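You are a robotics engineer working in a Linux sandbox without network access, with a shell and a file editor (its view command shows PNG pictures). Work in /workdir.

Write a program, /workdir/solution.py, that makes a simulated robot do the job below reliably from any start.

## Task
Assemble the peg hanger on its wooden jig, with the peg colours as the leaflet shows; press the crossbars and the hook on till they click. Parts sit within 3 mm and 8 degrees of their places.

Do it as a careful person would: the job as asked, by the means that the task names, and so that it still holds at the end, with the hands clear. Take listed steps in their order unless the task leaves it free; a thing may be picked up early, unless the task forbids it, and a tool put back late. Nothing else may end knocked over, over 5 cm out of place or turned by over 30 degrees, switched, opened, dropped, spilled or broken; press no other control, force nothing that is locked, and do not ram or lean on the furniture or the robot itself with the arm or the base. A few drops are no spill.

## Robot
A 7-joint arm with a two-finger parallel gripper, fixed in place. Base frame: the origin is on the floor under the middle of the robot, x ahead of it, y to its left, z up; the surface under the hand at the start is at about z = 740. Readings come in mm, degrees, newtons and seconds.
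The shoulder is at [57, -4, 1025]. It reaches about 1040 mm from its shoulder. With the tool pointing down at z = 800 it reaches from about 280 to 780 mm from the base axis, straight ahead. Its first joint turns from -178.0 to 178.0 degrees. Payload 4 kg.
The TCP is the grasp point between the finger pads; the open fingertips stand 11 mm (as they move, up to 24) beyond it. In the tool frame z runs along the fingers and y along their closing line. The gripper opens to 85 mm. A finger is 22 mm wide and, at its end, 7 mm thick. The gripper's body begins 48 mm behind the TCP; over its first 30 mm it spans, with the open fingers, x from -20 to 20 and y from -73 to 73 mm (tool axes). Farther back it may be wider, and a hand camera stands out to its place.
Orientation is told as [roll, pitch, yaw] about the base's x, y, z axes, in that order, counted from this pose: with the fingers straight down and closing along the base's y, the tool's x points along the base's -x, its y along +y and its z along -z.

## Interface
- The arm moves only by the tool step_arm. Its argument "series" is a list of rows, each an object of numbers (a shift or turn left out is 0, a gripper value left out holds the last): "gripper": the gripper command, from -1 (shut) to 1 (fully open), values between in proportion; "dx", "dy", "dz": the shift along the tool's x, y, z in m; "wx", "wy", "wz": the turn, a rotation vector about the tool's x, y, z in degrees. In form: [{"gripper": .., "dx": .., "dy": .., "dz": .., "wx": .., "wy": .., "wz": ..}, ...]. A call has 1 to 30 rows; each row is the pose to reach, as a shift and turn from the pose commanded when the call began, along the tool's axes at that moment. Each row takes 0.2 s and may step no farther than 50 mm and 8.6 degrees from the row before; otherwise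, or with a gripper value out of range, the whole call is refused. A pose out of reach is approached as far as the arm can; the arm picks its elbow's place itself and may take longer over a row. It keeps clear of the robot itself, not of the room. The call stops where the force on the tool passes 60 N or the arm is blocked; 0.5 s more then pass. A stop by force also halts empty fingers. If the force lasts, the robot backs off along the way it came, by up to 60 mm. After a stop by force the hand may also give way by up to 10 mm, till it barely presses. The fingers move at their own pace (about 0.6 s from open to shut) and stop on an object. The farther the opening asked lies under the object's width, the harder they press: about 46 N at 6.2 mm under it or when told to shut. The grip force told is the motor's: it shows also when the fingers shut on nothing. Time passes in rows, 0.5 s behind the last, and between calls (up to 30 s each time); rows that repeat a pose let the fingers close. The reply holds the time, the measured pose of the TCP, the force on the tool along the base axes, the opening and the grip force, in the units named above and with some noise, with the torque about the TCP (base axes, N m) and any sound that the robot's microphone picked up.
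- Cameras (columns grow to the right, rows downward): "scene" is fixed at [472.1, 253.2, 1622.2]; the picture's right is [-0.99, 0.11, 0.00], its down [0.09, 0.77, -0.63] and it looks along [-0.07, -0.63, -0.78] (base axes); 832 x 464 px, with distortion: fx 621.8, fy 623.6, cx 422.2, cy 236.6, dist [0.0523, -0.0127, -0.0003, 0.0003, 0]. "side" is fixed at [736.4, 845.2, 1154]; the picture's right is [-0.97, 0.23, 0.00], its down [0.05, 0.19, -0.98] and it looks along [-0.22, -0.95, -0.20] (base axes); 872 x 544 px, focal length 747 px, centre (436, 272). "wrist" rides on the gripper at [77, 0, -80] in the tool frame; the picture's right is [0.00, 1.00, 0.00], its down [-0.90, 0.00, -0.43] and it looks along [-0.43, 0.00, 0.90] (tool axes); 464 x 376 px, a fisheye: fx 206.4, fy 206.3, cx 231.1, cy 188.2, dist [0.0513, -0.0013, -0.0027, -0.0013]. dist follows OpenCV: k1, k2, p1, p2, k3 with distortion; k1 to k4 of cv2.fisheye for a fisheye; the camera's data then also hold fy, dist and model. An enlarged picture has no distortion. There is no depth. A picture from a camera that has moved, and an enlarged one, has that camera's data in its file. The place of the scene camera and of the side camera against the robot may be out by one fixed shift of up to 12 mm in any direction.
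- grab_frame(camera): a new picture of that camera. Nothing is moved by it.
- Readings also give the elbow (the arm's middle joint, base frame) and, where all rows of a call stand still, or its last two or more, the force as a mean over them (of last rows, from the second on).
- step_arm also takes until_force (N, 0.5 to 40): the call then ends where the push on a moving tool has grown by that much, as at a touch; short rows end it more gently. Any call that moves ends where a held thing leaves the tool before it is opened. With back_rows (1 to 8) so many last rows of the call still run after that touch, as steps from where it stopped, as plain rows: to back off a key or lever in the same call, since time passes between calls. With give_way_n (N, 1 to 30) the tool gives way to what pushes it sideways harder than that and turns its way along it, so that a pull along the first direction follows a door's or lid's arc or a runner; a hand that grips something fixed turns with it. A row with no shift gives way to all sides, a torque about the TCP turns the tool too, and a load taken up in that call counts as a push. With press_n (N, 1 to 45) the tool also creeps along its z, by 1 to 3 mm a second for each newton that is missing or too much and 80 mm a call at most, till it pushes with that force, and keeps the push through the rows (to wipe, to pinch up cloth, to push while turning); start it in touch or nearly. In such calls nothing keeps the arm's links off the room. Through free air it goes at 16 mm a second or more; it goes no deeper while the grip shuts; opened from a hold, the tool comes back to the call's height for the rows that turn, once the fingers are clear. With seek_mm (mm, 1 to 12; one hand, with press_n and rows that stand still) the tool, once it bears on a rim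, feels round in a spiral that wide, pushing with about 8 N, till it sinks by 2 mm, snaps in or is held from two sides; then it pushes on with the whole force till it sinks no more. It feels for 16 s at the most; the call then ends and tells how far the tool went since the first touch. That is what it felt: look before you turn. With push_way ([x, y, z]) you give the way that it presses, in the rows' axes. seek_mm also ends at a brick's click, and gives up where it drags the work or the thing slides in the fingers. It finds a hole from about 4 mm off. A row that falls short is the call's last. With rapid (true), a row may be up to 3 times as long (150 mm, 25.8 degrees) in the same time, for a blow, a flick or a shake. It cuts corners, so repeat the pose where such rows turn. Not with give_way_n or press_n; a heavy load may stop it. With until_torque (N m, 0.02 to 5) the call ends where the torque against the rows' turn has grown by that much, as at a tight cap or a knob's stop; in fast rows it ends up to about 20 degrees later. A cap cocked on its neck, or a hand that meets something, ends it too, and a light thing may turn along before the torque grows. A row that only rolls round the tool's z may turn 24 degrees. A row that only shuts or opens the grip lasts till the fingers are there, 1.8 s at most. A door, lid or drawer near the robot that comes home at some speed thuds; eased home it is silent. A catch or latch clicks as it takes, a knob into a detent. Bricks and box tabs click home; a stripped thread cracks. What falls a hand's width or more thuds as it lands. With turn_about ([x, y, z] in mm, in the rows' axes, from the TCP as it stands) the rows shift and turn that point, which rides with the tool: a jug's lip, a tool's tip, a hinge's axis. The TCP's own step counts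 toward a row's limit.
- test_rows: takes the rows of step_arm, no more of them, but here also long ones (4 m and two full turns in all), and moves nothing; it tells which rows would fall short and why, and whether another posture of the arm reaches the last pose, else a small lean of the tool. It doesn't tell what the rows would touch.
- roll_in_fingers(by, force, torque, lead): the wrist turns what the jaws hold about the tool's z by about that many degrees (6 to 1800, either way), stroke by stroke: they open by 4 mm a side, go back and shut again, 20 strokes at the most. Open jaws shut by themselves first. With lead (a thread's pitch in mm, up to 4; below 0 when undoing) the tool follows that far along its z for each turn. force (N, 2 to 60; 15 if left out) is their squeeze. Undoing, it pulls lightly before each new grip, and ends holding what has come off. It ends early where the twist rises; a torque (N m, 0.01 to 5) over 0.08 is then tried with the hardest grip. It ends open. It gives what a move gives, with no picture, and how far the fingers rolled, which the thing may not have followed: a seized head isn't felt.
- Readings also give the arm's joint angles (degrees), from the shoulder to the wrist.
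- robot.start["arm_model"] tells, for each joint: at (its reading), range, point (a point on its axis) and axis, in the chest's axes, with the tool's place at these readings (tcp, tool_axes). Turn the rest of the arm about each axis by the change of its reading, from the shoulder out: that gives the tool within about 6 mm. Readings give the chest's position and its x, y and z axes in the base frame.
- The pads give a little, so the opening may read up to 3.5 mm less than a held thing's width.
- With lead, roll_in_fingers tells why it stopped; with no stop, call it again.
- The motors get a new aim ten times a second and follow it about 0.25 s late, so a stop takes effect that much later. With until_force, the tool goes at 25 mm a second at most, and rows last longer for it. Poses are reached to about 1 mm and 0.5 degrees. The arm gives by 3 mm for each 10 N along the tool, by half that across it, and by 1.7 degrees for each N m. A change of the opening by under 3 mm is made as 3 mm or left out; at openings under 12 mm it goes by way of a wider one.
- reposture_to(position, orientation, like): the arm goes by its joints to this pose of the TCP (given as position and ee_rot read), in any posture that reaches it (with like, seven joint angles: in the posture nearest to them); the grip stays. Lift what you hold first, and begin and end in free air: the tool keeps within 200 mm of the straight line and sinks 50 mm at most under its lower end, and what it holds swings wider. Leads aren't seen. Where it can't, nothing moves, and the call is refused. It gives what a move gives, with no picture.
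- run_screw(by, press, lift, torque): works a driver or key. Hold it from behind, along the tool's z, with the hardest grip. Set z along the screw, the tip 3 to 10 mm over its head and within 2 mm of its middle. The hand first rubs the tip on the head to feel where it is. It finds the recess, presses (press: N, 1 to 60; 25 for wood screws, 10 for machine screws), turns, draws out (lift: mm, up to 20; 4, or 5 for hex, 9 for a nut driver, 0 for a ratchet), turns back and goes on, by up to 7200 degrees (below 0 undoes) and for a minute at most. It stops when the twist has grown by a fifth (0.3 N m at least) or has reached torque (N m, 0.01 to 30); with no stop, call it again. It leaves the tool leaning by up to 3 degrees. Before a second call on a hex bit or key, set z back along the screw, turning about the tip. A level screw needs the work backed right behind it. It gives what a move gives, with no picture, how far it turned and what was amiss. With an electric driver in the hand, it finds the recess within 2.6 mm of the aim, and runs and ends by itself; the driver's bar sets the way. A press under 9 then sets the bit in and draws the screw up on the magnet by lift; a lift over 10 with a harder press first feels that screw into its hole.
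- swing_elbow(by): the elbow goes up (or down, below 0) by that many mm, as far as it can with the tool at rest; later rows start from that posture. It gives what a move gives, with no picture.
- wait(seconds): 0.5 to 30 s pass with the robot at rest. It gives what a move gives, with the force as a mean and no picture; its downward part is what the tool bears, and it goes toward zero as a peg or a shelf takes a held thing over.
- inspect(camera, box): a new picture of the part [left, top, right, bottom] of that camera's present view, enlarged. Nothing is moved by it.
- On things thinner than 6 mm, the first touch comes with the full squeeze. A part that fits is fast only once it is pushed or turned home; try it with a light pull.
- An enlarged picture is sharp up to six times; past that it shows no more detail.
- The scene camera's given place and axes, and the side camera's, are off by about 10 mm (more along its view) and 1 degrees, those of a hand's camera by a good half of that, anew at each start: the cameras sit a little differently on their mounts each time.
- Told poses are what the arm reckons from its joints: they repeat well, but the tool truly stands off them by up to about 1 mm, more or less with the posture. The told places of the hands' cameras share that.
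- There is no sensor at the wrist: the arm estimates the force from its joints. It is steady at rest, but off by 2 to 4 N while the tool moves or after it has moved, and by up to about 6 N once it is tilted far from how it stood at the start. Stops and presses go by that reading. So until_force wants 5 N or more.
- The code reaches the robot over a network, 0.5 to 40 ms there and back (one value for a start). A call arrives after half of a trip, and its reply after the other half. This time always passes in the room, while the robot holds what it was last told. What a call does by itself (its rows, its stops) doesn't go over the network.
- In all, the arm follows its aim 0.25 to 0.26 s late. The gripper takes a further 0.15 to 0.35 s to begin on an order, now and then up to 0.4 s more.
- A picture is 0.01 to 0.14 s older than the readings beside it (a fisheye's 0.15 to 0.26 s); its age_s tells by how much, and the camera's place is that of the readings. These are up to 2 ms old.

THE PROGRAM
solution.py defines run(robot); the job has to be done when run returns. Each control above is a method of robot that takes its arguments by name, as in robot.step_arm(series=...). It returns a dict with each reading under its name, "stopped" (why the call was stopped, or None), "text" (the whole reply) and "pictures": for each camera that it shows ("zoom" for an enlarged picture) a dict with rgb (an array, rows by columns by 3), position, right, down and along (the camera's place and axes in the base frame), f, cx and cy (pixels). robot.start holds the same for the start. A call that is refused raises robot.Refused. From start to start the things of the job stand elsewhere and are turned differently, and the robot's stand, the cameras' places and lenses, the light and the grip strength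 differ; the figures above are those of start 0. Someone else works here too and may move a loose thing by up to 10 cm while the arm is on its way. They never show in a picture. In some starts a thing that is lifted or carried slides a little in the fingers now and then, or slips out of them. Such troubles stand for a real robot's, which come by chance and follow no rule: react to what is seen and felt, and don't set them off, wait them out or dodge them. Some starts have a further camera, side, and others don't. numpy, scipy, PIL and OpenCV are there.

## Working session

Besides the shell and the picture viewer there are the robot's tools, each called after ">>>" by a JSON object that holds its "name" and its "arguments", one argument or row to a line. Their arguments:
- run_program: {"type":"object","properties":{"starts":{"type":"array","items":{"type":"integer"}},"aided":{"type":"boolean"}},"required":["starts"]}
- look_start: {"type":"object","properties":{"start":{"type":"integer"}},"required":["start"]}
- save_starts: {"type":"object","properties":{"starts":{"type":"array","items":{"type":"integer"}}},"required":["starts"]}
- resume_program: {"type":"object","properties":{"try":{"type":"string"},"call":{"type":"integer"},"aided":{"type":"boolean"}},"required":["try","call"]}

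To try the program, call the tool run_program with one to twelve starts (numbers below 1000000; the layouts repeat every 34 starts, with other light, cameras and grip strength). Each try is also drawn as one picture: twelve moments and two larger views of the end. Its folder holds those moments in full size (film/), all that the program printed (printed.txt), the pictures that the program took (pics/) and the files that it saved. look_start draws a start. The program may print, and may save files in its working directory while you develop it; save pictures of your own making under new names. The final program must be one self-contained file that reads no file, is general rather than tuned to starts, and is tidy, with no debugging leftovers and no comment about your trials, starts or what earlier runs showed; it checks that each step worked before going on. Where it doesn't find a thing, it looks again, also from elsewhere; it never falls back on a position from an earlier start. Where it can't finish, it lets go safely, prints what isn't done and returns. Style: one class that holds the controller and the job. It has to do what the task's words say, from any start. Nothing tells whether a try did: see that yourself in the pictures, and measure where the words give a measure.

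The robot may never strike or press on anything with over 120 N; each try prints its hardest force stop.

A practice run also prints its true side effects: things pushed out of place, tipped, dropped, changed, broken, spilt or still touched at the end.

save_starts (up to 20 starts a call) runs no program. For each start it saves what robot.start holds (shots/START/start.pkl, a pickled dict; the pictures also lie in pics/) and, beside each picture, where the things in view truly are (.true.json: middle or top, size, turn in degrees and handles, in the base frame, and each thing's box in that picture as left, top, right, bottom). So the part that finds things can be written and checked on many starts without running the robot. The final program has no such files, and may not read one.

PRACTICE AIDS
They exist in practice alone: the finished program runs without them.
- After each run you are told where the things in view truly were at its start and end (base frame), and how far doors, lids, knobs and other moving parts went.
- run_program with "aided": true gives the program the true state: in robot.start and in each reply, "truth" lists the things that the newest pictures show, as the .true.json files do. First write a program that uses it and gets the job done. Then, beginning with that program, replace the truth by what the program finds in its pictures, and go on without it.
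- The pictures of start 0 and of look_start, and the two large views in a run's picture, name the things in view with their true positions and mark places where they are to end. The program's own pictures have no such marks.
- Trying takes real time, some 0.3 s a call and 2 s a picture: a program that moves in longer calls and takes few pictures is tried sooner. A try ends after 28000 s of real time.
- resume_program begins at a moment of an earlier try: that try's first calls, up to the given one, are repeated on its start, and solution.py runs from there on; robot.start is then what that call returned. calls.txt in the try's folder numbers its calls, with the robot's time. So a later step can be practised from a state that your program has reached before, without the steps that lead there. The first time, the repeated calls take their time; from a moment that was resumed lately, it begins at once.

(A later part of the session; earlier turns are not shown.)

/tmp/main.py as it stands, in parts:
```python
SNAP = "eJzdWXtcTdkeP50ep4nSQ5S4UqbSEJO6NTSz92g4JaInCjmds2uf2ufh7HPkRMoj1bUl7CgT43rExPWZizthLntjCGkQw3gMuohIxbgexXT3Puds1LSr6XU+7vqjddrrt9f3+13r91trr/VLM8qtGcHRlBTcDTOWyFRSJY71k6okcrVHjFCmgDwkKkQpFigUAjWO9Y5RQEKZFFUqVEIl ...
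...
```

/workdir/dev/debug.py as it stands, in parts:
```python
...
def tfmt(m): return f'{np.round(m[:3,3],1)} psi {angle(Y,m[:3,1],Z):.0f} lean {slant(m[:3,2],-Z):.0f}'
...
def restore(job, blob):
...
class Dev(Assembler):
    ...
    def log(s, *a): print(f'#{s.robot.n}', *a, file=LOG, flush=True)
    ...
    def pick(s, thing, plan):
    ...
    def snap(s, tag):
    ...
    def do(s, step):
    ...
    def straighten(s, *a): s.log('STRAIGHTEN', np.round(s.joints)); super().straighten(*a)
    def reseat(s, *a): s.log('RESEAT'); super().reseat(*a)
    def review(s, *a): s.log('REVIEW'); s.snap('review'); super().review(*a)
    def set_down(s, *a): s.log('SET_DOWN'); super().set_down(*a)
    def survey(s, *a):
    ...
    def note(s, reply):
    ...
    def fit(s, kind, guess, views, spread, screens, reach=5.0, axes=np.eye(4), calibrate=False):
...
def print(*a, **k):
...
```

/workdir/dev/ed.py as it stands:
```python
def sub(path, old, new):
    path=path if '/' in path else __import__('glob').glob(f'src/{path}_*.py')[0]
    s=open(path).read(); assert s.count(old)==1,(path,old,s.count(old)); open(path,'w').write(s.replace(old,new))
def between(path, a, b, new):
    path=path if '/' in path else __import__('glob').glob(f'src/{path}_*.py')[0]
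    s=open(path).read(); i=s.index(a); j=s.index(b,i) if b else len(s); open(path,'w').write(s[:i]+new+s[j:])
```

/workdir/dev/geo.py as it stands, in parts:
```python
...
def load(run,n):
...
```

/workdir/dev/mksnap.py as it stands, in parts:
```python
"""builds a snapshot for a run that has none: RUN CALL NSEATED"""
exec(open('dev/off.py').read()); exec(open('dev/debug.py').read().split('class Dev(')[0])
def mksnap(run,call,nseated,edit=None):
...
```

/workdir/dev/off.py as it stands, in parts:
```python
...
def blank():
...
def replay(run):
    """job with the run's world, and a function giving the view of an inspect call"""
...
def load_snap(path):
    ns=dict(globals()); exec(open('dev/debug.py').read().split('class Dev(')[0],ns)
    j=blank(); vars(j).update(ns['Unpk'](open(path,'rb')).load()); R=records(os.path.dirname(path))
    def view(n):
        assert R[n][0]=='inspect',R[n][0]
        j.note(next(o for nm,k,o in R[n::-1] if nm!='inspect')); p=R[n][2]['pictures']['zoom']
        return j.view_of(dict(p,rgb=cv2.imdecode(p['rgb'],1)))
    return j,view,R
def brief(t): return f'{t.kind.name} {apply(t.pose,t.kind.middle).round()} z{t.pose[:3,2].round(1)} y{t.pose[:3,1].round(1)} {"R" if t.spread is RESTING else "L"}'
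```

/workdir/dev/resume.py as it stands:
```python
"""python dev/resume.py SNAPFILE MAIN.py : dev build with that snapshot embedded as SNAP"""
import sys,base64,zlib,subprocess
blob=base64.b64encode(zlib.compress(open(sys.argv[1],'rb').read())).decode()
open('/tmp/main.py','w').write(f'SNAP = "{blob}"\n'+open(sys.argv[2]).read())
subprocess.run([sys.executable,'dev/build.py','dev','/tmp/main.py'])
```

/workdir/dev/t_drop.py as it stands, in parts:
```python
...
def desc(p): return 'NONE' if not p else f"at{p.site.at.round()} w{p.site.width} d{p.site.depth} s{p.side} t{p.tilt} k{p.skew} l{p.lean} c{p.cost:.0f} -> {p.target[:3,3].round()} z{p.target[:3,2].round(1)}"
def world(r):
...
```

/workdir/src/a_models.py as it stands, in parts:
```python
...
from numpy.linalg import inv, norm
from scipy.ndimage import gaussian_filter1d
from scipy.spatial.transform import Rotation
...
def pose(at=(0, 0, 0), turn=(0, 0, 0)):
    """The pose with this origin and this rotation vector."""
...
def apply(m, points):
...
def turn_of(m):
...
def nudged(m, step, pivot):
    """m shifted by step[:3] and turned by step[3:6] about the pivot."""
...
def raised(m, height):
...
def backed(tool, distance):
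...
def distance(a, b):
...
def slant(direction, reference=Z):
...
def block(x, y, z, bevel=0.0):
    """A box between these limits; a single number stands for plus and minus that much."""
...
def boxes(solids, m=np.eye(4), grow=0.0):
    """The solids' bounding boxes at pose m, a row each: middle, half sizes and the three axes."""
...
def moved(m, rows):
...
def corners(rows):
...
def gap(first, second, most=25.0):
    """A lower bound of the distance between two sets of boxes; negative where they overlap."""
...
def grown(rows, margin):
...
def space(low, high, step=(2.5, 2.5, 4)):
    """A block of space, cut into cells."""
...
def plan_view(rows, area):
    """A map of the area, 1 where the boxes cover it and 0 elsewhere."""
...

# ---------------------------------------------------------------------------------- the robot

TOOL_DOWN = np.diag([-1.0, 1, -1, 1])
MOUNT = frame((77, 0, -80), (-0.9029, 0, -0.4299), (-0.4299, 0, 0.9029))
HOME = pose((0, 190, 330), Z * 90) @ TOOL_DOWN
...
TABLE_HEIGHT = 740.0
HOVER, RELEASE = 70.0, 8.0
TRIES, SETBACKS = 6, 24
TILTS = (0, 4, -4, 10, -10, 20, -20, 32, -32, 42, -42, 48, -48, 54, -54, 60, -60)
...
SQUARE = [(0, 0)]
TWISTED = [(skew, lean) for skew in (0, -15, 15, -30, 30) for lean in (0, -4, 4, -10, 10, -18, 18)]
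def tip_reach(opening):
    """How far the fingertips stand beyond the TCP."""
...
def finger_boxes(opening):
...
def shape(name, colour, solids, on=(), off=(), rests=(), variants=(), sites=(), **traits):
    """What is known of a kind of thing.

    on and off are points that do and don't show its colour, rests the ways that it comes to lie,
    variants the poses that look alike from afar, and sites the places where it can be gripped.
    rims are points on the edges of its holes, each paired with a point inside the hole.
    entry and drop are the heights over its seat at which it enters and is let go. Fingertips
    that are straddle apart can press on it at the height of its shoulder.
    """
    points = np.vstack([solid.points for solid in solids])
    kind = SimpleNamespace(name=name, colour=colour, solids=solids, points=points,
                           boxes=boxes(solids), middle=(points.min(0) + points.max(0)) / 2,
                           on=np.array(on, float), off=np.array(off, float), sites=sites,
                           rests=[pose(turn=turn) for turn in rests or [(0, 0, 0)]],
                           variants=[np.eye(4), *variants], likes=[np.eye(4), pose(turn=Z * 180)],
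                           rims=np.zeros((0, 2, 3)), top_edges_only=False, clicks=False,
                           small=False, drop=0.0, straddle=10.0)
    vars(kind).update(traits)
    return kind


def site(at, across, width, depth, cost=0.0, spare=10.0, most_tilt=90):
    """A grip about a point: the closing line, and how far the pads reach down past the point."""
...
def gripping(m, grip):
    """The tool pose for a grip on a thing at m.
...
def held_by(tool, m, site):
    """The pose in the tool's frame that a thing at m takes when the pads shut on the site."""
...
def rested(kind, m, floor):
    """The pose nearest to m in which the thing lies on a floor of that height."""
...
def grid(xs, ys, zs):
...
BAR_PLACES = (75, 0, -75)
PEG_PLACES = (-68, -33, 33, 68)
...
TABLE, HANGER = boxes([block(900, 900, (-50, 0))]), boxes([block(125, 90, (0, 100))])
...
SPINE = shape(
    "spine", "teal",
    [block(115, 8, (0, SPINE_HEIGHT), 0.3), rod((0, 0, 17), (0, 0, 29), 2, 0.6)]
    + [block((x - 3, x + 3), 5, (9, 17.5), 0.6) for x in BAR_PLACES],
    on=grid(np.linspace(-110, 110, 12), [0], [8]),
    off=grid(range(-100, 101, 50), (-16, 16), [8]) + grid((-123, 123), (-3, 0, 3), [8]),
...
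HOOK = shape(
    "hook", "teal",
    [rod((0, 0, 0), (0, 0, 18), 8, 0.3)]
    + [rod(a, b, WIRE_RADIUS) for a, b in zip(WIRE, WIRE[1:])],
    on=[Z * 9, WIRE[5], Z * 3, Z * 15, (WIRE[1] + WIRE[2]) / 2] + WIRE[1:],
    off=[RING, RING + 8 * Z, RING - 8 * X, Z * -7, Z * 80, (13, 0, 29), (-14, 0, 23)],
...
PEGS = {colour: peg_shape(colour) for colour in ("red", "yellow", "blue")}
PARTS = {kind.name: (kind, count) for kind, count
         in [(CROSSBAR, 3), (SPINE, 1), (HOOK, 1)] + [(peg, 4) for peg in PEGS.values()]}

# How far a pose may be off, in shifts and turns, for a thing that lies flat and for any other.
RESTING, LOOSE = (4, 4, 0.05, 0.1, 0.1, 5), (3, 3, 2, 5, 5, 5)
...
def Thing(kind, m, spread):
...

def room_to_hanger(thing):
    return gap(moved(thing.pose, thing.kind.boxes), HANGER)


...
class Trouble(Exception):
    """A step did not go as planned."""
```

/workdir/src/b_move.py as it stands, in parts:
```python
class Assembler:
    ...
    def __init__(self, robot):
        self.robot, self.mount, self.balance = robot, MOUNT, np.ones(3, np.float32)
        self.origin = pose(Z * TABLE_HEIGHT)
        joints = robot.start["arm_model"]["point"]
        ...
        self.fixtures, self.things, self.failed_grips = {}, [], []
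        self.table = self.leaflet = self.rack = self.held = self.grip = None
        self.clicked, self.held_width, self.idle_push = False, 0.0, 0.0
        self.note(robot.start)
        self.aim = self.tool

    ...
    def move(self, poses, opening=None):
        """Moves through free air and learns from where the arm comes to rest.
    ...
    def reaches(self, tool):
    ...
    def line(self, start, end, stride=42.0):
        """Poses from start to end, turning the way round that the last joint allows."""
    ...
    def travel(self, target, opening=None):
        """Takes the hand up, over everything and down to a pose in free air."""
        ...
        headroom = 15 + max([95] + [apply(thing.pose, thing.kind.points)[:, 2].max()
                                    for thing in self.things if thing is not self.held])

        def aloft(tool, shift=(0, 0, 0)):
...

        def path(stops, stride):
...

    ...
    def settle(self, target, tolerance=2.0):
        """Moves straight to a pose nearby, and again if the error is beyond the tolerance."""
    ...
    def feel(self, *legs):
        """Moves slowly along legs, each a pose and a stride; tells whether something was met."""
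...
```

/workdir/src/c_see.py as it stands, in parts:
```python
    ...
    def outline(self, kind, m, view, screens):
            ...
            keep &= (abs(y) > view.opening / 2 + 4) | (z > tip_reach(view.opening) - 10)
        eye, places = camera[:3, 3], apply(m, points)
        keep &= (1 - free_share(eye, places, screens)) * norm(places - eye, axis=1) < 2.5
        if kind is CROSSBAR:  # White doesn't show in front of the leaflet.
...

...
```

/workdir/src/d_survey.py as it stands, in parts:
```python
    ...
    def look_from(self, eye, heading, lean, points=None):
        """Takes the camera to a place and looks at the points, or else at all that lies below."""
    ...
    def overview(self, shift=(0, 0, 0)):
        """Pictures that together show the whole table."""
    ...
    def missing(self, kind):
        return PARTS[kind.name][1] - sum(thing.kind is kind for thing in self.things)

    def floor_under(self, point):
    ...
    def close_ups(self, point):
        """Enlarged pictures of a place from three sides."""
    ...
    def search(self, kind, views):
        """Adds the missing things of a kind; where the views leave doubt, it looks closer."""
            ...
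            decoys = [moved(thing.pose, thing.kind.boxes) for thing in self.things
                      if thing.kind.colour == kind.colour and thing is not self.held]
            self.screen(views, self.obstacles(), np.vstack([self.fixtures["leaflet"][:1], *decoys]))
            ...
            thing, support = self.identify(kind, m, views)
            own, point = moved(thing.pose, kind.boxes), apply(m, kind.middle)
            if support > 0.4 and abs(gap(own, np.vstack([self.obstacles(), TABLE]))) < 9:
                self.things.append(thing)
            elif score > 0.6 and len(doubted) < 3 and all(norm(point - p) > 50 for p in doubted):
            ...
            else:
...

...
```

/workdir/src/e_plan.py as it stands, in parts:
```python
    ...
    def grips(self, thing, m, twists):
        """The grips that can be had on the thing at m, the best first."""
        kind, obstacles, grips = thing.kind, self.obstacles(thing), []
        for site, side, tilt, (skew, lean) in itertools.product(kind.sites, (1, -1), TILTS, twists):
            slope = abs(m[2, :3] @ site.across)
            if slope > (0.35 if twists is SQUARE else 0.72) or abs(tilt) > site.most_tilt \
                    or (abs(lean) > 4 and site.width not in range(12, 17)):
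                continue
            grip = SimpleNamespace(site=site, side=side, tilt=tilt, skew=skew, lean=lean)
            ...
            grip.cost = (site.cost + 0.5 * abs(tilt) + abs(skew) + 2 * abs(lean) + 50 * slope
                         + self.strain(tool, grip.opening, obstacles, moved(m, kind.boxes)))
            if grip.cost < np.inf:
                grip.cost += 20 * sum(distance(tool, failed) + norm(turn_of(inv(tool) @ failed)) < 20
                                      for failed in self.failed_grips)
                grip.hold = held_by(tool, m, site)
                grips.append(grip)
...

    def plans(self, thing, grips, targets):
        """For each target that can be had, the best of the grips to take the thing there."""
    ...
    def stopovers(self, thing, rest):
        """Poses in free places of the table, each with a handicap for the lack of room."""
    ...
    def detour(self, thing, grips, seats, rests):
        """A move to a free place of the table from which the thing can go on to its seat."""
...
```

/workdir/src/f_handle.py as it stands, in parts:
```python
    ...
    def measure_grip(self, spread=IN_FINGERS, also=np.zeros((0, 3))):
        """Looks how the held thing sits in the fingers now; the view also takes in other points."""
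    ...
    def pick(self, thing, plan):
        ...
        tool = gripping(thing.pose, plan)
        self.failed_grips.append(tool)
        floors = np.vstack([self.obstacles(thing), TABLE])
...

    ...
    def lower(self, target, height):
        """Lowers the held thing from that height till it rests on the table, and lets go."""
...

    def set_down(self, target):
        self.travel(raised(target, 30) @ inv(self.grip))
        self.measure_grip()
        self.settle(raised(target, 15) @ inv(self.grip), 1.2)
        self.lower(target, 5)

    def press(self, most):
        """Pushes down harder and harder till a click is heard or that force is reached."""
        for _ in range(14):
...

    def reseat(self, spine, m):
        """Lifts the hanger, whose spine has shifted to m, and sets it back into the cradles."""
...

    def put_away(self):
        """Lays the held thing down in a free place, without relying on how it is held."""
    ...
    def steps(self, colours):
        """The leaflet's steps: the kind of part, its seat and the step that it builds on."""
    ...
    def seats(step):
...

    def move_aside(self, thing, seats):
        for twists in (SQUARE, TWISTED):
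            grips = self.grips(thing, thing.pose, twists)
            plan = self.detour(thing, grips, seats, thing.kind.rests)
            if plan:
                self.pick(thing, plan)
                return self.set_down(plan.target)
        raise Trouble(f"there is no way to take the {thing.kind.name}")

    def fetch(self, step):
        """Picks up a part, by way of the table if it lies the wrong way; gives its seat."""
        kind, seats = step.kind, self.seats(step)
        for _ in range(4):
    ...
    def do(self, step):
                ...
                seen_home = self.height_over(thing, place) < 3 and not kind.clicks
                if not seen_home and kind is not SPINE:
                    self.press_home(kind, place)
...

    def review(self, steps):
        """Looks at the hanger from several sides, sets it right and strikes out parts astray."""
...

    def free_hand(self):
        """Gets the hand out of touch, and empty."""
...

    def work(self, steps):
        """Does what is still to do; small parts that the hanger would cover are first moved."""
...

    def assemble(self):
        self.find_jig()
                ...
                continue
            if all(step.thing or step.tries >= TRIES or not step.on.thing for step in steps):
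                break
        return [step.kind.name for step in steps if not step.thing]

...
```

```bash
cd /workdir && cat > /tmp/e.py <<'E'
exec(open('dev/ed.py').read())
sub('d','''            own, point = moved(thing.pose, kind.boxes), apply(m, kind.middle)
            if support > 0.4 and abs(gap(own, np.vstack([self.obstacles(), TABLE]))) < 9:
''','''            own, point = moved(thing.pose, kind.boxes), middle_of(thing)
            is_new = all(norm(point - middle_of(other)) > 9 for other in self.things)
            if support > 0.4 and is_new and abs(gap(own, np.vstack([self.obstacles(), TABLE]))) < 9:
''')
sub('a','def room_to_hanger(thing):','''def middle_of(thing):
    return apply(thing.pose, thing.kind.middle)


def room_to_hanger(thing):''')
sub('a','from scipy.ndimage import gaussian_filter1d','from scipy.ndimage import distance_transform_edt, gaussian_filter1d')
sub('a','''

# ---------------------------------------------------------------------------------- the robot
''','''

def shoved(shape_map, wall_map, starts, ends, radius):
    """Foresees how a flat thing slides among walls when a round tip is led along each stroke.

    Places are cells of the maps, written as complex numbers. Gives where the thing's middle
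    ends up and how far it turns, or its first place where it would jam.
    """
    rows, columns = np.nonzero(shape_map)
    points = (columns + 1j * rows)[::3]
    middle, inertia = points.mean(), points.var()
    rows, columns = distance_transform_edt(wall_map, return_indices=True)[1] - np.indices(wall_map.shape)
    ways_out, last = columns + 1j * rows, len(wall_map) - 1
    places, turns = np.full(len(starts), middle), np.zeros(len(starts))
    jammed, each = np.zeros(len(starts), bool), np.arange(len(starts))
    for share in np.repeat(np.linspace(0, 1, 50), 3):
        arms = np.exp(1j * turns)[:, None] * (points - middle)
        spots = places[:, None] + arms
        away = spots - (starts + share * (ends - starts))[:, None] + 1e-6
        pushes = ways_out[tuple(np.clip(np.rint([spots.imag, spots.real]), 0, last).astype(int))]
        pushes += away * np.maximum(radius / abs(away) - 1, 0)
        hardest = each, abs(pushes).argmax(1)
        push = pushes[hardest] + 1e-9
        moment = (arms[hardest].conj() * push).imag
        give = 1 / (1 + (moment / abs(push)) ** 2 / inertia)
        places, turns = places + give * push, turns + give * moment / inertia
        jammed |= abs(push) > 2.3
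    return np.where(jammed, middle, places), np.where(jammed, 0, np.degrees(turns)), middle


# ---------------------------------------------------------------------------------- the robot
''')
sub('e','''        kind, obstacles, grips = thing.kind, self.obstacles(thing), []
''','''        kind, obstacles, grips = thing.kind, self.obstacles(thing), []
        own = moved(m, kind.boxes)
        roof = obstacles[corners(obstacles)[..., 2].min(1) > corners(own)[..., 2].max()]
        if any(gap(moved(pose(Z * height), own), roof) < 1 for height in range(8, 100, 8)):
            return []
''')
sub('e','obstacles, moved(m, kind.boxes)))','obstacles, own))')
open('src/e_plan.py','a').write('''
    def stroke(self, thing):
        """A level stroke that shoves the thing toward open table.

        It is made with the tip of the held peg, or else with the shut fingers. Gives the tool's
        first and last pose and the pose in which the thing is likely to end.
        """
        own, obstacles = moved(thing.pose, thing.kind.boxes), self.obstacles(thing)
        area = space(middle_of(thing) * (1, 1, 0) - (250, 250, 0),
                     middle_of(thing) * (1, 1, 0) + (250, 250, 0), (2, 2, 2))
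        floor = self.floor_under(middle_of(thing))
        heights = corners(obstacles)[..., 2]
        walls = obstacles[(heights.max(1) > floor + 2) & (heights.min(1) < floor + 16)]
        walls = walls[[gap(moved(pose(Z * -3), own), box[None]) > -2 for box in walls]]
        table = boxes([block(*np.transpose(self.table + [[20], [-20]]), 1)])
        taken = plan_view(obstacles, area) | (1 - plan_view(table, area))
        way_out = 2 * distance_transform_edt(distance_transform_edt(1 - taken) < 22)

        shape_map, count = plan_view(own, area), 4000
        rows, columns = np.nonzero(shape_map)
        ways = np.exp(1j * np.radians(self.random.integers(0, 24, count) * 15))
        hits = self.random.choice(columns + 1j * rows, count)
        starts = hits - ways * self.random.uniform(5, 16, count)
        ends = hits + ways * self.random.uniform(2, 45, count)
        places, turns, middle = shoved(shape_map, plan_view(walls, area), starts, ends,
                                       3 if self.held else 5)
        gains = (way_out[round(middle.imag), round(middle.real)]
                 - way_out[tuple(np.rint([places.imag, places.real]).astype(int))])
        merits = gains + 0.3 * abs(places - middle) + 0.05 * np.minimum(abs(turns), 60)

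        tip = self.grip[:3, 3] if self.held else Z * tip_reach(0)
        body = grown(self.body(self.opening if self.held else 0), 1)
        around = np.vstack([obstacles, own])
        turns_of_tool = [pose(turn=Z * yaw) @ TOOL_DOWN @ pose(turn=lean) for lean in (
            0 * X, 12 * X, -12 * X, 12 * Y, -12 * Y, 24 * X, -24 * X, 24 * Y, -24 * Y)
            for yaw in (90, 0, 180)]
        for k in np.argsort(-merits)[:np.sum(merits > 4)]:
            first, last = (apply(area.origin, (2 * z.real, 2 * z.imag, floor + 3.5))
                           for z in (starts[k], ends[k]))
            for turn in turns_of_tool:
                start, end = (pose(point) @ turn @ pose(-tip) for point in (first, last))
                if all(gap(moved(m, body), obstacles, 2) > 0.5 for m in (end, start)) \\
                        and all(self.reaches(m) for m in (start, end)) \\
                        and all(gap(moved(backed(m, d), body), rows, 2) > 0.5
                                for m, rows in ((start, around), (end, obstacles))
                                for d in range(0, 100, 12)) \\
                        and all(gap(moved(m, body), obstacles, 2) > 0.5
                                for m in self.line(start, end, 5)):
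                    pivot = apply(area.origin, (2 * middle.real, 2 * middle.imag, 0))
                    shift = 2 * (places[k] - middle)
                    return start, end, nudged(thing.pose, np.array(
                        [shift.real, shift.imag, 0, 0, 0, turns[k]]), pivot)
        return None
''')
sub('b','''        self.note(robot.start)
''','''        self.random = np.random.default_rng(0)
        self.note(robot.start)
''')
E
python /tmp/e.py; cat > dev/t_rake.py <<'E'
"""offline: random resting pegs round the jig; how many strokes till there is a grip"""
exec(open('dev/off.py').read())
run,nseat,seed,N=sys.argv[1],int(sys.argv[2]),int(sys.argv[3]),int(sys.argv[4])
j,view,R=replay(run); steps=j.steps({(x,y):k for x,k in zip(BAR_PLACES,PEGS.values()) for y in PEG_PLACES})
for st in steps[:nseat]:
    x=next(x for x in j.things if x.kind is st.kind and not x.seated); x.pose=st.seat; x.seated=True
j.things=[t for t in j.things if t.kind is not HOOK]
loose=[t for t in j.things if not t.seated]; peg,rake=loose[:2]
print('leaflet',j.leaflet[:2,3].round())
rng=np.random.default_rng(seed); site=peg.kind.sites[2]
hold=held_by(gripping(np.eye(4),SimpleNamespace(site=site,side=1,tilt=0,skew=0,lean=0)),np.eye(4),site)
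def can(): return any(j.grips(peg,peg.pose,tw) for tw in (SQUARE,))
box=[float(v) for v in sys.argv[5:9]] or [-140,140,-100,100]
n=0
while n<N:
    p=np.array([rng.uniform(*box[:2]),rng.uniform(*box[2:]),0]); k=peg.kind
    m=rested(k,pose(p,Z*rng.uniform(0,360))@k.rests[1 if rng.random()<0.7 else 2]@pose(-k.middle),j.floor_under(p)+0.1)
    if gap(moved(m,k.boxes),j.obstacles(peg))<-1: continue
    n+=1; peg.pose=m; j.held=None; out=''; t=time.time()
    for it in range(8):
        if can(): out+=' OK'; break
        s=j.stroke(peg)
        if not s and not j.held:
            j.held,j.grip,j.opening=rake,hold,12; s=j.stroke(peg); out+=' R'
        if not s: out+=' STUCK'; break
        q=apply(s[2],k.middle); peg.pose=rested(k,s[2],j.floor_under(q)+0.1); out+=f' >{q[0]:.0f},{q[1]:.0f}/{np.degrees(np.arctan2(s[2][1,2],s[2][0,2]))%180:.0f}'
    print(f'{p[0]:.0f},{p[1]:.0f}/{np.degrees(np.arctan2(m[1,2],m[0,2]))%180:.0f}',out,f'{time.time()-t:.0f}s',flush=True)
E
timeout 560 python dev/t_rake.py 024_start210 6 0 14
```

```text
leaflet [  21. -111.]
38,-46/105  R >60,-21/86 >74,-34/40 >80,2/59 STUCK 15s
100,-93/173  R >115,-64/3 >132,-68/83 >211,-14/122 OK 9s
-132,-75/151  OK 0s
32,-23/179  R >37,-9/11 STUCK 22s
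52,30/158  R >57,47/123 >64,67/82 >56,94/100 >154,92/75 OK 10s
20,-36/124  R >30,-18/179 >33,-7/2 STUCK 32s
-56,34/72  R >-71,34/72 >-75,36/94 STUCK 27s
34,99/72  OK 0s
-24,47/76  R >-36,55/73 >-61,75/97 >-41,65/67 >-58,64/81 >-67,70/107 >-76,68/156 >-71,77/116 >-82,72/147 41s
-108,46/154  >-97,57/114 >-106,36/1 >-96,52/111 R >-86,65/76 >-129,66/128 >-101,91/114 >-126,96/52 >-117,111/34 28s
-98,95/140  >-118,81/157 >-107,95/109 OK 9s
-65,8/159  R STUCK 19s
61,-97/3  R >83,-94/6 >97,-95/16 >113,-99/3 >135,-98/167 >209,-46/151 OK 15s
120,-87/33  OK 0s
```

```bash
cd /workdir && cat > /tmp/e.py <<'E'
exec(open('dev/ed.py').read())
between('a','def shoved(','\n\n# ---------------------------------------------------------------------------------- the robot','''def shoved(points, walls, starts, ends, radius):
    """Foresees how a flat thing slides among walls when a round tip is led along each stroke.

    Places are cells of the map of the walls, written as complex numbers, and the thing is a set
    of points. Gives its shift and its turn for each stroke, both zero where it would jam.
    """
    middle, inertia = points.mean(), points.var()
    down, right = distance_transform_edt(walls, return_indices=True)[1] - np.indices(walls.shape)
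    shifts, turns, jammed = 0 * starts, 0 * starts.real, False
    for share in np.repeat(np.linspace(0, 1, 50), 3):
        arms = np.exp(1j * turns)[:, None] * (points - middle)
        spots = middle + shifts[:, None] + arms
        away = spots - (starts + share * (ends - starts))[:, None] + 1e-6
        pushes = looked_up(right + 1j * down, spots) + away * np.maximum(radius / abs(away) - 1, 0)
        hardest = np.arange(len(starts)), abs(pushes).argmax(1)
        push = pushes[hardest] + 1e-9
        moment = (arms[hardest].conj() * push).imag
        give = 1 / (1 + (moment / abs(push)) ** 2 / inertia)
        shifts, turns = shifts + give * push, turns + give * moment / inertia
        jammed |= abs(push) > 2.3
    return shifts * ~jammed, np.degrees(turns) * ~jammed


def looked_up(image, places):
    cells = np.rint([places.imag, places.real]).astype(int)
    return image[tuple(np.clip(cells, 0, len(image) - 1))]
''')
between('e','    def stroke(self',None,'''    def strokes(self, thing):
        """Level strokes that would shove the thing toward open table, the best first.

        Each is the first and the last place of the tip, and where the thing is likely to end.
        """
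        own, obstacles = moved(thing.pose, thing.kind.boxes), self.obstacles(thing)
        middle, floor = middle_of(thing), self.floor_under(middle_of(thing))
        area = space((*middle[:2] - 250, floor + 3.5), (*middle[:2] + 250, floor + 3.5), (2, 2, 2))
        heights = corners(obstacles)[..., 2]
        walls = obstacles[(heights.max(1) > floor + 2) & (heights.min(1) < floor + 16)]
        walls = walls[[gap(moved(pose(Z * -3), own), box[None]) > -2 for box in walls]]
        table = boxes([block(*np.transpose(self.table + [[20], [-20]]), 1)])
        room = distance_transform_edt(plan_view(table, area) > plan_view(obstacles, area))
        way_out = distance_transform_edt(room < 14)

        points = np.argwhere(plan_view(own, area))[::3] @ (1j, 1)
        hits = self.random.choice(points, STROKES)
        ways = np.exp(1j * np.radians(15 * self.random.integers(24, size=STROKES)))
        starts = hits - ways * self.random.uniform(5, 14, STROKES)
        ends = hits + ways * self.random.uniform(1, 6, STROKES) ** 2
        shifts, turns = shoved(points, plan_view(walls, area), starts, ends, 3 if self.held else 5)
        places = points.mean() + shifts
        merits = (looked_up(way_out, points.mean()) - looked_up(way_out, places)
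                  + 0.2 * abs(shifts) + 0.03 * np.minimum(abs(turns), 60))
        return [apply(area.origin, [(2 * z.real, 2 * z.imag, 0) for z in (starts[k], ends[k], places[k])])
                for k in np.argsort(-merits) if merits[k] > 1.5]

    def best_stroke(self, thing):
        """The tool's poses for the best stroke that the held peg or the shut fingers can make."""
        tip = self.grip[:3, 3] if self.held else Z * tip_reach(0)
        body = grown(self.body(self.opening if self.held else 0), 1.5)
        fixed, everything = self.obstacles(thing), self.obstacles()

        def free(poses, obstacles):
            return all(gap(moved(m, body), obstacles, 1) > 0 and self.reaches(m) for m in poses)

        turns = [pose(turn=Z * yaw) @ TOOL_DOWN @ pose(turn=lean * axis) @ pose(-tip)
                 for lean in (0, 12, -12, 24, -24, 36, -36, 46, -46)
                 for axis in (X, Y)[:1 + (0 < abs(lean) < 30)] for yaw in (90, 0, 180)]
        turns = [m for m in turns if corners(moved(m, body))[..., 2].min() > -8]
        for first, last, place in self.strokes(thing):
            for turn in turns:
                start, end = pose(first) @ turn, pose(last) @ turn
                if free([end], fixed) and free([start], everything) \\
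                        and free(self.line(start, end, 5), fixed) \\
                        and free(self.line(start, backed(start, REACH_IN), 10), everything):
                    return start, end, place
        return None
''')
sub('a','HOVER, RELEASE = 70.0, 8.0','HOVER, REACH_IN, RELEASE = 70.0, 110.0, 8.0')
sub('a','TRIES, SETBACKS = 6, 24','TRIES, SETBACKS, STROKES = 6, 24, 3000')
s=open('dev/t_rake.py').read()
s=s.replace('s=j.stroke(peg)','s=stroke(peg)').replace("box=[","""_sh=shoved
def shoved(*a):
    global LAST; LAST=a,_sh(*a); return LAST[1]
def stroke(peg):
    s=j.best_stroke(peg)
    if not s: return None
    (pts,_,st,en,_),(sh,tu)=LAST; d=(s[2]-middle_of(peg))[:2]@(1,1j)/2; k=abs(pts.mean()-125-125j+sh-d).argmin()
    return s[0],s[1],nudged(peg.pose,np.array([2*sh[k].real,2*sh[k].imag,0,0,0,tu[k]]),apply(pose(middle_of(peg)-(250,250,0)),(2*pts.mean().real,2*pts.mean().imag,0)))
box=[""")
open('dev/t_rake.py','w').write(s)
E
python /tmp/e.py; (timeout 560 python dev/t_rake.py 024_start210 6 0 14 > /tmp/o1 &  timeout 560 python dev/t_rake.py 024_start207 10 1 14 > /tmp/o2; wait); cat /tmp/o1 /tmp/o2
```

```text
leaflet [  21. -111.]
38,-46/105  R >26,7/95 >25,21/88 >14,34/100 STUCK 24s
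100,-93/173  R >117,-78/46 >171,-70/116 OK 7s
-132,-75/151  OK 0s
32,-23/179  R >34,-9/11 STUCK 28s
52,30/158  R >56,51/112 >68,63/60 >41,76/121 >51,84/99 >32,98/142 >89,126/83 OK 20s
20,-36/124  R >-0,-2/134 >-6,4/143 >-4,8/124 STUCK 43s
-56,34/72  R >-58,45/90 >-71,65/143 >-60,83/90 OK 16s
34,99/72  OK 0s
-24,47/76  R >-39,53/69 >-60,72/96 >-48,72/64 >-56,77/87 >-45,79/68 >-34,82/67 >-49,95/79 >-116,107/138 37s
-108,46/154  >-99,53/114 R >-93,70/89 >-131,74/112 >-92,115/78 OK 16s
-98,95/140  >-70,116/82 >0,120/134 OK 2s
-65,8/159  R STUCK 20s
61,-97/3  R >75,-98/174 >82,-99/8 >96,-98/5 >111,-105/4 STUCK 24s
120,-87/33  OK 0s
leaflet [-30. -84.]
-53,-15/28  R STUCK 17s
-95,94/96  >-117,94/157 >-94,129/111 OK 4s
35,55/41  R >21,102/51 >-33,128/95 OK 6s
94,-44/167  R >99,-27/7 >105,-17/164 >108,-8/21 >111,-16/165 >114,-1/35 >123,-31/140 >197,-29/150 OK 44s
85,93/144  >133,98/78 OK 1s
43,-14/42  R >41,-9/22 STUCK 37s
87,-32/106  R STUCK 13s
-35,-16/149  R >-31,-9/166 STUCK 29s
132,55/105  OK 0s
27,84/158  R >41,119/104 OK 10s
-87,-22/83  R >-85,-5/84 >-84,3/83 STUCK 14s
6,-38/142  R >-7,-26/145 >-18,-15/162 STUCK 31s
-84,98/3  OK 0s
40,-24/47  R >48,-12/38 >45,-7/20 STUCK 46s
```

```bash
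cd /workdir && sed -i 's/^loose=\[t for t in j.things if not t.seated\]/if os.environ.get("BARE"): j.things=[t for t in j.things if not t.seated]\nloose=[t for t in j.things if not t.seated]/' dev/t_rake.py && (BARE=1 timeout 560 python dev/t_rake.py 024_start210 6 0 24 > /tmp/o1 &  BARE=1 timeout 560 python dev/t_rake.py 024_start207 10 1 24 > /tmp/o2; wait); cat /tmp/o1 /tmp/o2
```

```text
leaflet [  21. -111.]
38,-46/105  OK 0s
100,-93/173  OK 0s
-132,-75/151  OK 0s
32,-23/179  OK 0s
52,30/158  OK 0s
20,-36/124  >22,-9/166 OK 2s
-56,34/72  OK 0s
34,99/72  OK 0s
-24,47/76  OK 0s
-108,46/154  OK 0s
-98,95/140  OK 0s
-65,8/159  >-70,32/23 >-78,36/33 R >-91,47/174 >-72,110/134 OK 11s
61,-97/3  R >141,-89/15 OK 5s
120,-87/33  OK 0s
-44,-14/78  >-54,1/52 >-71,22/64 R >-49,67/109 OK 10s
89,25/75  R >100,61/76 OK 8s
15,19/35  >57,59/63 OK 1s
124,-75/41  OK 0s
-33,-14/176  OK 0s
47,92/153  OK 0s
101,-51/141  OK 0s
17,16/160  OK 0s
-138,55/82  OK 0s
22,20/76  OK 0s
leaflet [-30. -84.]
-53,-15/28  OK 0s
-95,94/96  OK 0s
35,55/41  >19,65/77 >25,62/59 >17,66/90 >25,72/138 >47,72/65 OK 19s
94,-44/167  R >153,-46/156 OK 6s
85,93/144  OK 0s
43,-14/42  >29,39/44 >52,63/79 OK 2s
87,-32/106  R >121,-26/165 OK 5s
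-35,-16/149  OK 0s
132,55/105  OK 0s
27,84/158  >67,77/170 OK 7s
-87,-22/83  R >-84,0/85 >-66,18/163 OK 7s
6,-38/142  OK 0s
-84,98/3  OK 0s
40,-24/47  >34,-6/28 OK 3s
70,-11/75  R >37,43/54 OK 5s
-135,-39/90  OK 0s
98,21/20  R >134,36/12 OK 6s
-38,52/100  OK 0s
-36,-5/136  >-3,29/172 OK 2s
17,-22/15  OK 0s
101,46/127  R >168,87/104 OK 11s
-131,-63/153  >-134,-49/91 R >-165,-55/18 OK 12s
-96,90/146  OK 0s
-127,-65/159  OK 0s
```

```bash
cd /workdir && cat > /tmp/e.py <<'E'
exec(open('dev/ed.py').read())
# ---- models
sub('a','small=False, drop=0.0, straddle=10.0)','small=False, drop=0.0, straddle=10.0, riders=())')
sub('a','''# How far a pose may be off''','''
def hanger_shape(spine, riders):
    """The spine with the parts that ride on it; pegs slide up when it is set on the table."""
    kind = SimpleNamespace(**vars(SPINE))
    kind.riders, kind.likes, kind.variants = riders, [np.eye(4)], [np.eye(4)]
    kind.rests, kind.sites = SPINE.rests[:1], [site((x, 0, 5), Y, 16, 3) for x in (-37.5, 37.5)]
    kind.on = np.array(grid((-108, 108, -95, 95, -52, 52, -38, 38, -24, 24), [0], [8]), float)
    kind.off = np.array(grid((-100, -38, 38, 100), (-16, 16), [8]) + grid((-123, 123), [0], [8]))
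    for rider in riders:
        m = inv(spine.pose) @ rider.pose
        if rider.kind.drop:
            kind.boxes = np.vstack([kind.boxes, boxes([block(12, 10, (0, 66 - m[2, 3]))], m)])
        else:
            kind.boxes = np.vstack([kind.boxes, moved(m, rider.kind.boxes)])
            kind.points = np.vstack([kind.points, apply(m, rider.kind.points)])
    return kind


# How far a pose may be off''')
sub('b','self.table = self.leaflet = self.rack = self.held = self.grip = None','self.table = self.leaflet = self.rack = self.hanger = self.held = self.grip = None')
sub('c','''        eye, places = camera[:3, 3], apply(m, points)
''','''        screens = np.vstack([screens, moved(m, kind.boxes[len(kind.solids):])])
        eye, places = camera[:3, 3], apply(m, points)
''')
sub('d','''        return PARTS[kind.name][1] - sum(thing.kind is kind for thing in self.things)
''','''        parts = [part for thing in self.things for part in (thing, *thing.kind.riders)]
        return PARTS[kind.name][1] - sum(part.kind.name == kind.name for part in parts)

    def forget(self, thing):
        self.things = [other for other in self.things if other is not thing]
''')
sub('d','''                      if thing.kind.colour == kind.colour and thing is not self.held]''','''                      if thing is not self.held
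                      and (thing.kind.colour == kind.colour or thing.kind.riders)]''')
sub('e','''                grip.cost += 20 * sum(distance(tool, failed) + norm(turn_of(inv(tool) @ failed)) < 20
                                      for failed in self.failed_grips)
''','''                grip.cost += 20 * sum(distance(tool, miss) + norm(turn_of(inv(tool) @ miss)) < 20
                                      for miss in misses)
''')
sub('e','''        if any(gap(moved(pose(Z * height), own), roof) < 1 for height in range(8, 100, 8)):
''','''        misses = [tool for place, tool in self.failed_grips if distance(place, m) < 6]
        if any(gap(moved(pose(Z * height), own), roof) < 1 for height in range(8, 100, 8)) \\
                or (len(misses) > 1 and kind.small and apply(m, kind.middle)[2] < 20):
''')
sub('f','self.failed_grips.append(tool)','self.failed_grips.append((thing.pose, tool))')
between('f','    def set_down(self','    def press(self','''    def set_down(self, target):
        overhang = -corners(moved(target, self.held.kind.boxes))[..., 2].min()
        self.travel(raised(target, 30 + overhang) @ inv(self.grip))
        self.measure_grip()
        self.settle(raised(target, 15 + overhang) @ inv(self.grip), 1.2)
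        self.lower(target, 5)

''')
between('f','    def reseat(self','    def put_away','''    def shove(self, thing, start, end, place):
        """Makes a stroke against a thing, comes back the same way and finds the thing again."""
        self.travel(backed(start, REACH_IN), None if self.held else 0)
        self.settle(backed(start, REACH_IN - 10), 1.2)
        if not self.feel((start, 4)):
            self.feel((end, 3))
            self.move(self.line(self.aim, start, 8))
        self.move(self.line(self.aim, backed(start, REACH_IN), 10))
        self.forget(thing)
        self.search(thing.kind, self.close_ups(place))
        if self.missing(thing.kind):
            raise Trouble(f"the {thing.kind.name} is out of sight")
        return self.things[-1]

    def take_rake(self):
        """Takes a standing peg by its head, to reach with it where the fingers cannot."""
        options = [(grip, thing) for thing in self.things
                   if thing.kind.drop and not thing.seated and slant(thing.pose[:3, 2]) < 3
                   for grip in self.grips(thing, thing.pose, SQUARE)
                   if grip.tilt == 0 and grip.site.depth == 6.5]
        if options:
            grip, thing = min(options, key=lambda option: option[0].cost)
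            self.pick(thing, grip)

    def can_grip(self, thing):
        return any(self.grips(thing, thing.pose, twists) for twists in (SQUARE, TWISTED))

    def shove_free(self, thing):
        """Shoves a thing till it can be gripped; gives it as it is found then."""
        for _ in range(8):
            if self.can_grip(thing):
                break
            if self.held:
                self.measure_grip()
            stroke = self.best_stroke(thing)
            if stroke:
                thing = self.shove(thing, *stroke)
            elif self.held:
                break
            else:
                self.take_rake()
        if self.held:
            self.put_away()
        return thing

''')
between('f','    def move_aside(self','    def fetch','''    def move_aside(self, thing, seats):
        """Puts a thing in a free place of the table from which it can go on to its seat."""
        thing = self.shove_free(thing)
        for twists in (SQUARE, TWISTED):
            grips = self.grips(thing, thing.pose, twists)
            plan = self.detour(thing, grips, seats, thing.kind.rests)
            if plan:
                self.pick(thing, plan)
                return self.set_down(plan.target)
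        raise Trouble(f"there is no way to take the {thing.kind.name}")

''')
sub('f','if not seen_home and kind is not SPINE:','if not seen_home and (kind.clicks or kind.drop):')
between('f','    def review(self','    def free_hand','''    def join(self, spine):
        """Lets the seated parts count as one thing, the hanger."""
        riders = [thing for thing in self.things if thing.seated and thing is not spine]
        self.hanger = Thing(hanger_shape(spine, riders), spine.pose, RESTING)
        self.things = [thing for thing in self.things if not thing.seated] + [self.hanger]

    def put_back(self, step):
        """Finds the hanger and sets it into the jig, the same way round as before."""
        kind, last = self.hanger.kind, self.hanger.pose
        self.forget(self.hanger)
        self.search(kind, self.overview())
        if self.missing(kind):
            self.things.append(self.hanger)
            raise Trouble("the hanger is not to be seen")
        self.hanger = self.things[-1]
        self.hanger.pose = self.hanger.pose @ pose(turn=Z * 180 * (self.hanger.pose[:3, 0] @ last[:3, 0] < 0))
        self.do(SimpleNamespace(kind=kind, seat=step.seat, on=step.on, thing=None))
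        self.forget(self.hanger)
        self.things, self.hanger = self.things + [step.thing, *kind.riders], None

    def review(self, steps):
        """Looks at the hanger from several sides, sets it right and strikes out parts astray."""
        def in_place(thing, least_support, most_error):
            m, support = self.fit(thing.kind, thing.pose, views, LOOSE, self.obstacles(thing), 3)
            errors = (apply(m, thing.kind.on) - apply(thing.pose, thing.kind.on)) * (1, 1, 0.6)
            return support > least_support and norm(errors, axis=1).mean() < most_error

        spine, joined = steps[0].thing, steps[1].thing
        if not spine:
            return
        for _ in range(3):
            if self.hanger:
                self.put_back(steps[0])
            views = [self.look_from(eye, heading, lean, corners(HANGER)[0]) for eye, heading, lean in (
                ((-70, 30, 345), 0, 15), ((0, 20, 345), 90, 20), ((70, 30, 345), 180, 15))]
            if not joined or in_place(spine, 0.3, 2.5):
                break
            self.join(spine)
        else:
            raise Trouble("the hanger is out of the jig")
        for step in steps:
            if step.thing and (step.kind.drop or not joined) and not in_place(step.thing, 0.2, 5):
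                print(f"a {step.kind.name} is out of its seat")
                step.thing.seated, step.thing = False, None

''')
between('f','    def work(self','    def assemble','''    def clear_jig(self, steps):
        """Moves small parts away from the jig; the hanger is lifted off any that it covers."""
        for step in steps:
            for thing in self.things:
                if thing.kind is step.kind and thing.kind.small and step.tries < TRIES / 2 \\
                        and not (step.thing or thing.seated) and room_to_hanger(thing) < 25:
                    step.tries += 1
                    deep = step.tries > 1 or self.floor_under(middle_of(thing)) > 7
                    if steps[1].thing and deep and not (self.hanger or self.can_grip(thing)):
                        self.join(steps[0].thing)
                        self.move_aside(self.hanger, [(steps[0].seat, 0)])
                    self.move_aside(thing, self.seats(step))
                    break

    def work(self, steps):
        """Does what is still to do; a peg that gives trouble is left till last."""
        self.clear_jig(steps)
        if self.hanger:
            self.review(steps)
            self.survey()
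        for step in sorted(steps, key=lambda step: bool(step.kind.drop) and step.tries >= TRIES - 2):
            if step.thing or (step.kind.drop and step.tries >= TRIES):
                continue
            if step.tries >= TRIES:
                return
            step.tries += 1
            self.do(step)

''')
sub('f','''            if all(step.thing or step.tries >= TRIES or not step.on.thing for step in steps):
                break
''','''            left = [step for step in steps if not step.thing]
            if not left or (left[0].tries >= TRIES and not left[0].kind.drop) \\
                    or all(step.tries >= TRIES for step in left):
                break
''')
sub('dev/debug.py',"    def reseat(s, *a): s.log('RESEAT'); super().reseat(*a)\n","""    def put_back(s, *a): s.log('PUT_BACK'); super().put_back(*a)
    def join(s, *a): s.log('JOIN'); super().join(*a)
    def shove(s, thing, a, b, p):
        s.log('SHOVE', thing.kind.name, 'rake' if s.held else 'fingers', middle_of(thing).round(), thing.pose[:3,2].round(1), tfmt(a), (b-a)[:3,3].round(), '->', p.round()); t = super().shove(thing, a, b, p); s.log('  SHOVED to', middle_of(t).round(), t.pose[:3,2].round(1)); return t
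    def move_aside(s, *a): s.snap('aside'); super().move_aside(*a)
""")
E
python /tmp/e.py; cat > dev/m_hanger.py <<'E'
def MAIN(job):
    restore(job,SNAP); job.hanger=None; job.random=np.random.default_rng(0); job.failed_grips=[]; steps=job.all_steps
    for st in steps[4:4+NPEG]: job.do(st)
    job.join(steps[0].thing); job.move_aside(job.hanger,[(steps[0].seat,0)])
    job.review(steps); print([bool(s.thing) for s in steps])
E
ls runs/024_start210/*.pkl runs/024_start207/*.pkl; grep -n "INSERT\|REVIEW" runs/024_start210/log.txt | head -30
```

```text
runs/024_start207/fits.pkl
runs/024_start207/rec.pkl
runs/024_start207/world.pkl
runs/024_start210/fits.pkl
runs/024_start210/rec.pkl
runs/024_start210/world.pkl
47:#43 INSERT spine
66:#60 INSERT crossbar
86:#77 INSERT crossbar
108:#96 INSERT crossbar
130:#115 INSERT red peg
155:#137 INSERT red peg
179:#157 INSERT red peg
201:#175 INSERT red peg
226:#197 INSERT yellow peg
251:#219 INSERT yellow peg
275:#239 INSERT yellow peg
297:#257 INSERT yellow peg
322:#279 INSERT blue peg
348:#302 INSERT blue peg
370:#320 INSERT blue peg
392:#338 INSERT blue peg
430:#370 REVIEW
504:#428 INSERT hook
518:#440 REVIEW
```

```bash
cd /workdir && grep -n "PICK" runs/024_start210/log.txt | cut -c1-60; cat > /tmp/mk.py <<'E'
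exec(open('dev/mksnap.py').read())
import re
log=open('runs/024_start210/log.txt').read()
print(sys.argv)
def edit(j):
    # loose pegs: those not picked yet
    picked=[np.array([float(v) for v in m.split()]) for n,m in re.findall(r'#(\d+) PICK \w+ peg \[([^\]]*)\]',log) if int(n)<int(sys.argv[1])]
    W=pickle.load(open('runs/024_start210/world.pkl','rb'))
    j.things=[t for t in j.things if t.seated or not t.kind.drop]+[Thing(PARTS[n][0],m,RESTING) for n,m in W[4] if 'peg' in n and all(norm(m[:3,3]-p)>10 for p in picked)]
    print([brief(t) for t in j.things if not t.seated])
mksnap('024_start210',int(sys.argv[1]),12,edit)
E
```

```text
40:#37 PICK spine [373 -23.6 0][-0 0 74.4] site [0 0 5] w 16
59:#53 PICK crossbar [180.9 23.8 0][-0 -0 129.7] site [0 0 4
79:#71 PICK crossbar [-25.1 111.3 -0][-0 0 14.8] site [-20 0
101:#90 PICK crossbar [275.8 1.1 -0][-0 0 90.1] site [0 0 4]
123:#109 PICK red peg [-305.2 8.8 6][-0 0 0.3] site [0 0 62]
148:#130 PICK red peg [-265.4 49 6][-0 0 0.3] site [0 0 62] 
172:#151 PICK red peg [-225.4 49.2 6][-0 0 0.3] site [0 0 62
194:#169 PICK red peg [-185.6 89.4 6][-0 0 0.3] site [0 0 62
219:#190 PICK yellow peg [-305.6 88.8 6][-0 0 0.3] site [0 0
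244:#212 PICK yellow peg [-265.2 9 6][-0 0 0.3] site [0 0 62
268:#233 PICK yellow peg [-225.6 89.2 6][-0 0 0.3] site [0 0
290:#251 PICK yellow peg [-185.2 9.4 6][-0 0 0.3] site [0 0 
315:#272 PICK blue peg [-305.4 48.8 6][-0 0 0.3] site [0 0 6
341:#295 PICK blue peg [-265.6 89 6][-0 0 0.3] site [0 0 62]
363:#314 PICK blue peg [-225.2 9.2 6][-0 0 0.3] site [0 0 62
385:#332 PICK blue peg [-185.4 49.4 6][-0 0 0.3] site [0 0 6
410:#353 PICK hook [-360.6 -6.6 11.2][-22.4 112.4 -101.1] si
467:#394 PICK hook [305 46.1 9.5][-72.4 -73.9 67.7] site [0 
482:#407 PICK hook [274.1 82.6 9.5][-30.9 -115.7 106] site [
497:#421 PICK hook [256.3 51.9 0][0 0 119.9] site [0 0 24] w
```

```bash
cd /workdir && python /tmp/mk.py 272 && cp /tmp/snap.pkl dev/snap210_272.pkl && (echo "NPEG=0"; cat dev/m_hanger.py) > /tmp/m.py && python dev/resume.py /tmp/snap.pkl /tmp/m.py; sed -n 270,276p runs/024_start210/calls.txt | cut -c1-150
```

```text
['/tmp/mk.py', '272']
['hook [-342 -37 9] z[0.5 -0.9 -0.1] y[0.1 0.1 -1] R', 'blue peg [-305 49 39] z[0 0 1] y[-0 1 -0] R', 'blue peg [-266 89 39] z[0 0 1] y[-0 1 -0] R', 'blue peg [-225 9 39] z[0 0 1] y[-0 1 -0] R', 'blue peg [-185 49 39] z[0 0 1] y[-0 1 -0] R']
1804 lines
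unknown names set()
unknown attrs set()
270 454.2 s step_arm
271 456.1 s step_arm
272 456.1 s inspect
273 463.0 s step_arm
274 464.6 s step_arm
275 464.6 s inspect
276 465.8 s step_arm
```

>>> {"name": "resume_program", "arguments": {
  "try": "024_start210",
  "call": 272
}}

```text
start 210: the program ran to its end; ended at 456 s after 1 calls; force stops 0; side effects: none; picture: runs/031_start210/film.png
truly, at the start (base frame, mm): hanger spine middle [747.0, -115.0, 754.0], turned 119.0 degrees; red peg middle [272.0, -484.0, 779.0], turned -135.0 degrees; red peg middle [272.0, -428.0, 779.0], turned -135.0 degrees; red peg middle [244.0, -569.0, 779.0], turned -135.0 degrees; red peg middle [244.0, -513.0, 779.0], turned -135.0 degrees; yellow peg middle [188.0, -513.0, 779.0], turned -135.0 degrees; yellow peg middle [329.0, -484.0, 779.0], turned -135.0 degrees; yellow peg middle [244.0, -456.0, 779.0], turned -135.0 degrees; yellow peg middle [272.0, -541.0, 779.0], turned -135.0 degrees; blue peg middle [301.0, -513.0, 779.0], turned -135.0 degrees; blue peg middle [216.0, -484.0, 779.0], turned -135.0 degrees; blue peg middle [301.0, -456.0, 779.0], turned -135.0 degrees; blue peg middle [216.0, -541.0, 779.0], turned -135.0 degrees; white crossbar middle [371.0, -300.0, 744.0], turned -30.0 degrees; white crossbar middle [578.0, -217.0, 744.0], turned 85.0 degrees; white crossbar middle [661.0, -166.0, 744.0], turned -135.0 degrees
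truly, at the end (base frame, mm): hanger spine middle [467.0, -361.0, 824.0], turned 45.0 degrees; red peg middle [497.0, -284.0, 805.0], turned -135.0 degrees; red peg middle [473.0, -259.0, 805.0], turned -135.0 degrees; red peg middle [569.0, -356.0, 805.0], turned -136.0 degrees; red peg middle [544.0, -331.0, 805.0], turned -135.0 degrees; yellow peg middle [515.0, -409.0, 805.0], turned -135.0 degrees; yellow peg middle [420.0, -312.0, 805.0], turned -135.0 degrees; yellow peg middle [444.0, -337.0, 805.0], turned -135.0 degrees; yellow peg middle [491.0, -384.0, 805.0], turned -135.0 degrees; blue peg middle [301.0, -513.0, 779.0], turned -135.0 degrees; blue peg middle [216.0, -484.0, 779.0], turned -135.0 degrees; blue peg middle [301.0, -456.0, 779.0], turned -135.0 degrees; blue peg middle [216.0, -541.0, 779.0], turned -135.0 degrees; white crossbar middle [467.0, -361.0, 824.0], turned 45.0 degrees; white crossbar middle [520.0, -308.0, 824.0], turned 45.0 degrees; white crossbar middle [414.0, -414.0, 824.0], turned -135.0 degrees
move_aside:1543 < move_aside:1761 Trouble('there is no way to take the spine')
calls 0 cpu 4 clock 456.1
```

```bash
cd /workdir && cat > /tmp/t4.py <<'E'
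exec(open('dev/t_drop.py').read().split("if __name__")[0])
ns=dict(globals()); exec(open('dev/debug.py').read().split('class Dev(')[0],ns)
j=blank(); vars(j).update(ns['Unpk'](open('dev/snap210_272.pkl','rb')).load())
j.join(j.all_steps[0].thing); h=j.hanger
g=j.grips(h,h.pose,SQUARE); print(len(g),[(x.site.at[0],x.side,x.tilt,round(x.cost)) for x in g])
so=j.stopovers(h,h.kind.rests[0]); print(len(so),[(m[:2,3].round(),round(c)) for m,c in so][::4]); print(j.table)
print([desc(p) for p in j.plans(h,g,so)[:3]])
tool=gripping(h.pose,SimpleNamespace(site=h.kind.sites[0],side=1,tilt=0,skew=0,lean=0)); f=moved(tool,finger_boxes(26))
print([round(gap(f,b[None]),1) for b in moved(h.pose,h.kind.boxes)])
E
python /tmp/t4.py
```

```text
22 [(np.float64(-37.5), 1, 0, 0), (np.float64(-37.5), -1, 0, 0), (np.float64(37.5), 1, 0, 0), (np.float64(37.5), -1, 0, 0), (np.float64(-37.5), 1, 4, 2), (np.float64(-37.5), 1, -4, 2), (np.float64(-37.5), -1, 4, 2), (np.float64(-37.5), -1, -4, 2), (np.float64(37.5), 1, 4, 2), (np.float64(37.5), 1, -4, 2), (np.float64(37.5), -1, 4, 2), (np.float64(37.5), -1, -4, 2), (np.float64(-37.5), 1, -10, 5), (np.float64(-37.5), -1, 10, 5), (np.float64(-37.5), 1, -20, 10), (np.float64(-37.5), -1, 20, 10), (np.float64(-37.5), 1, -32, 16), (np.float64(-37.5), -1, 32, 16), (np.float64(-37.5), 1, -42, 21), (np.float64(-37.5), -1, 42, 22), (np.float64(-37.5), 1, -48, 47), (np.float64(-37.5), -1, 48, 49)]
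0 []
[[-412 -312]
 [376 172]]
[]
[np.float64(5.0), np.float64(16.0), 25.0, np.float64(22.9), np.float64(22.9), 25.0, np.float64(6.0), np.float64(6.0), 25.0, 25.0, np.float64(6.0), np.float64(6.0), 25.0, 25.0, np.float64(17.0), np.float64(17.0)]
```

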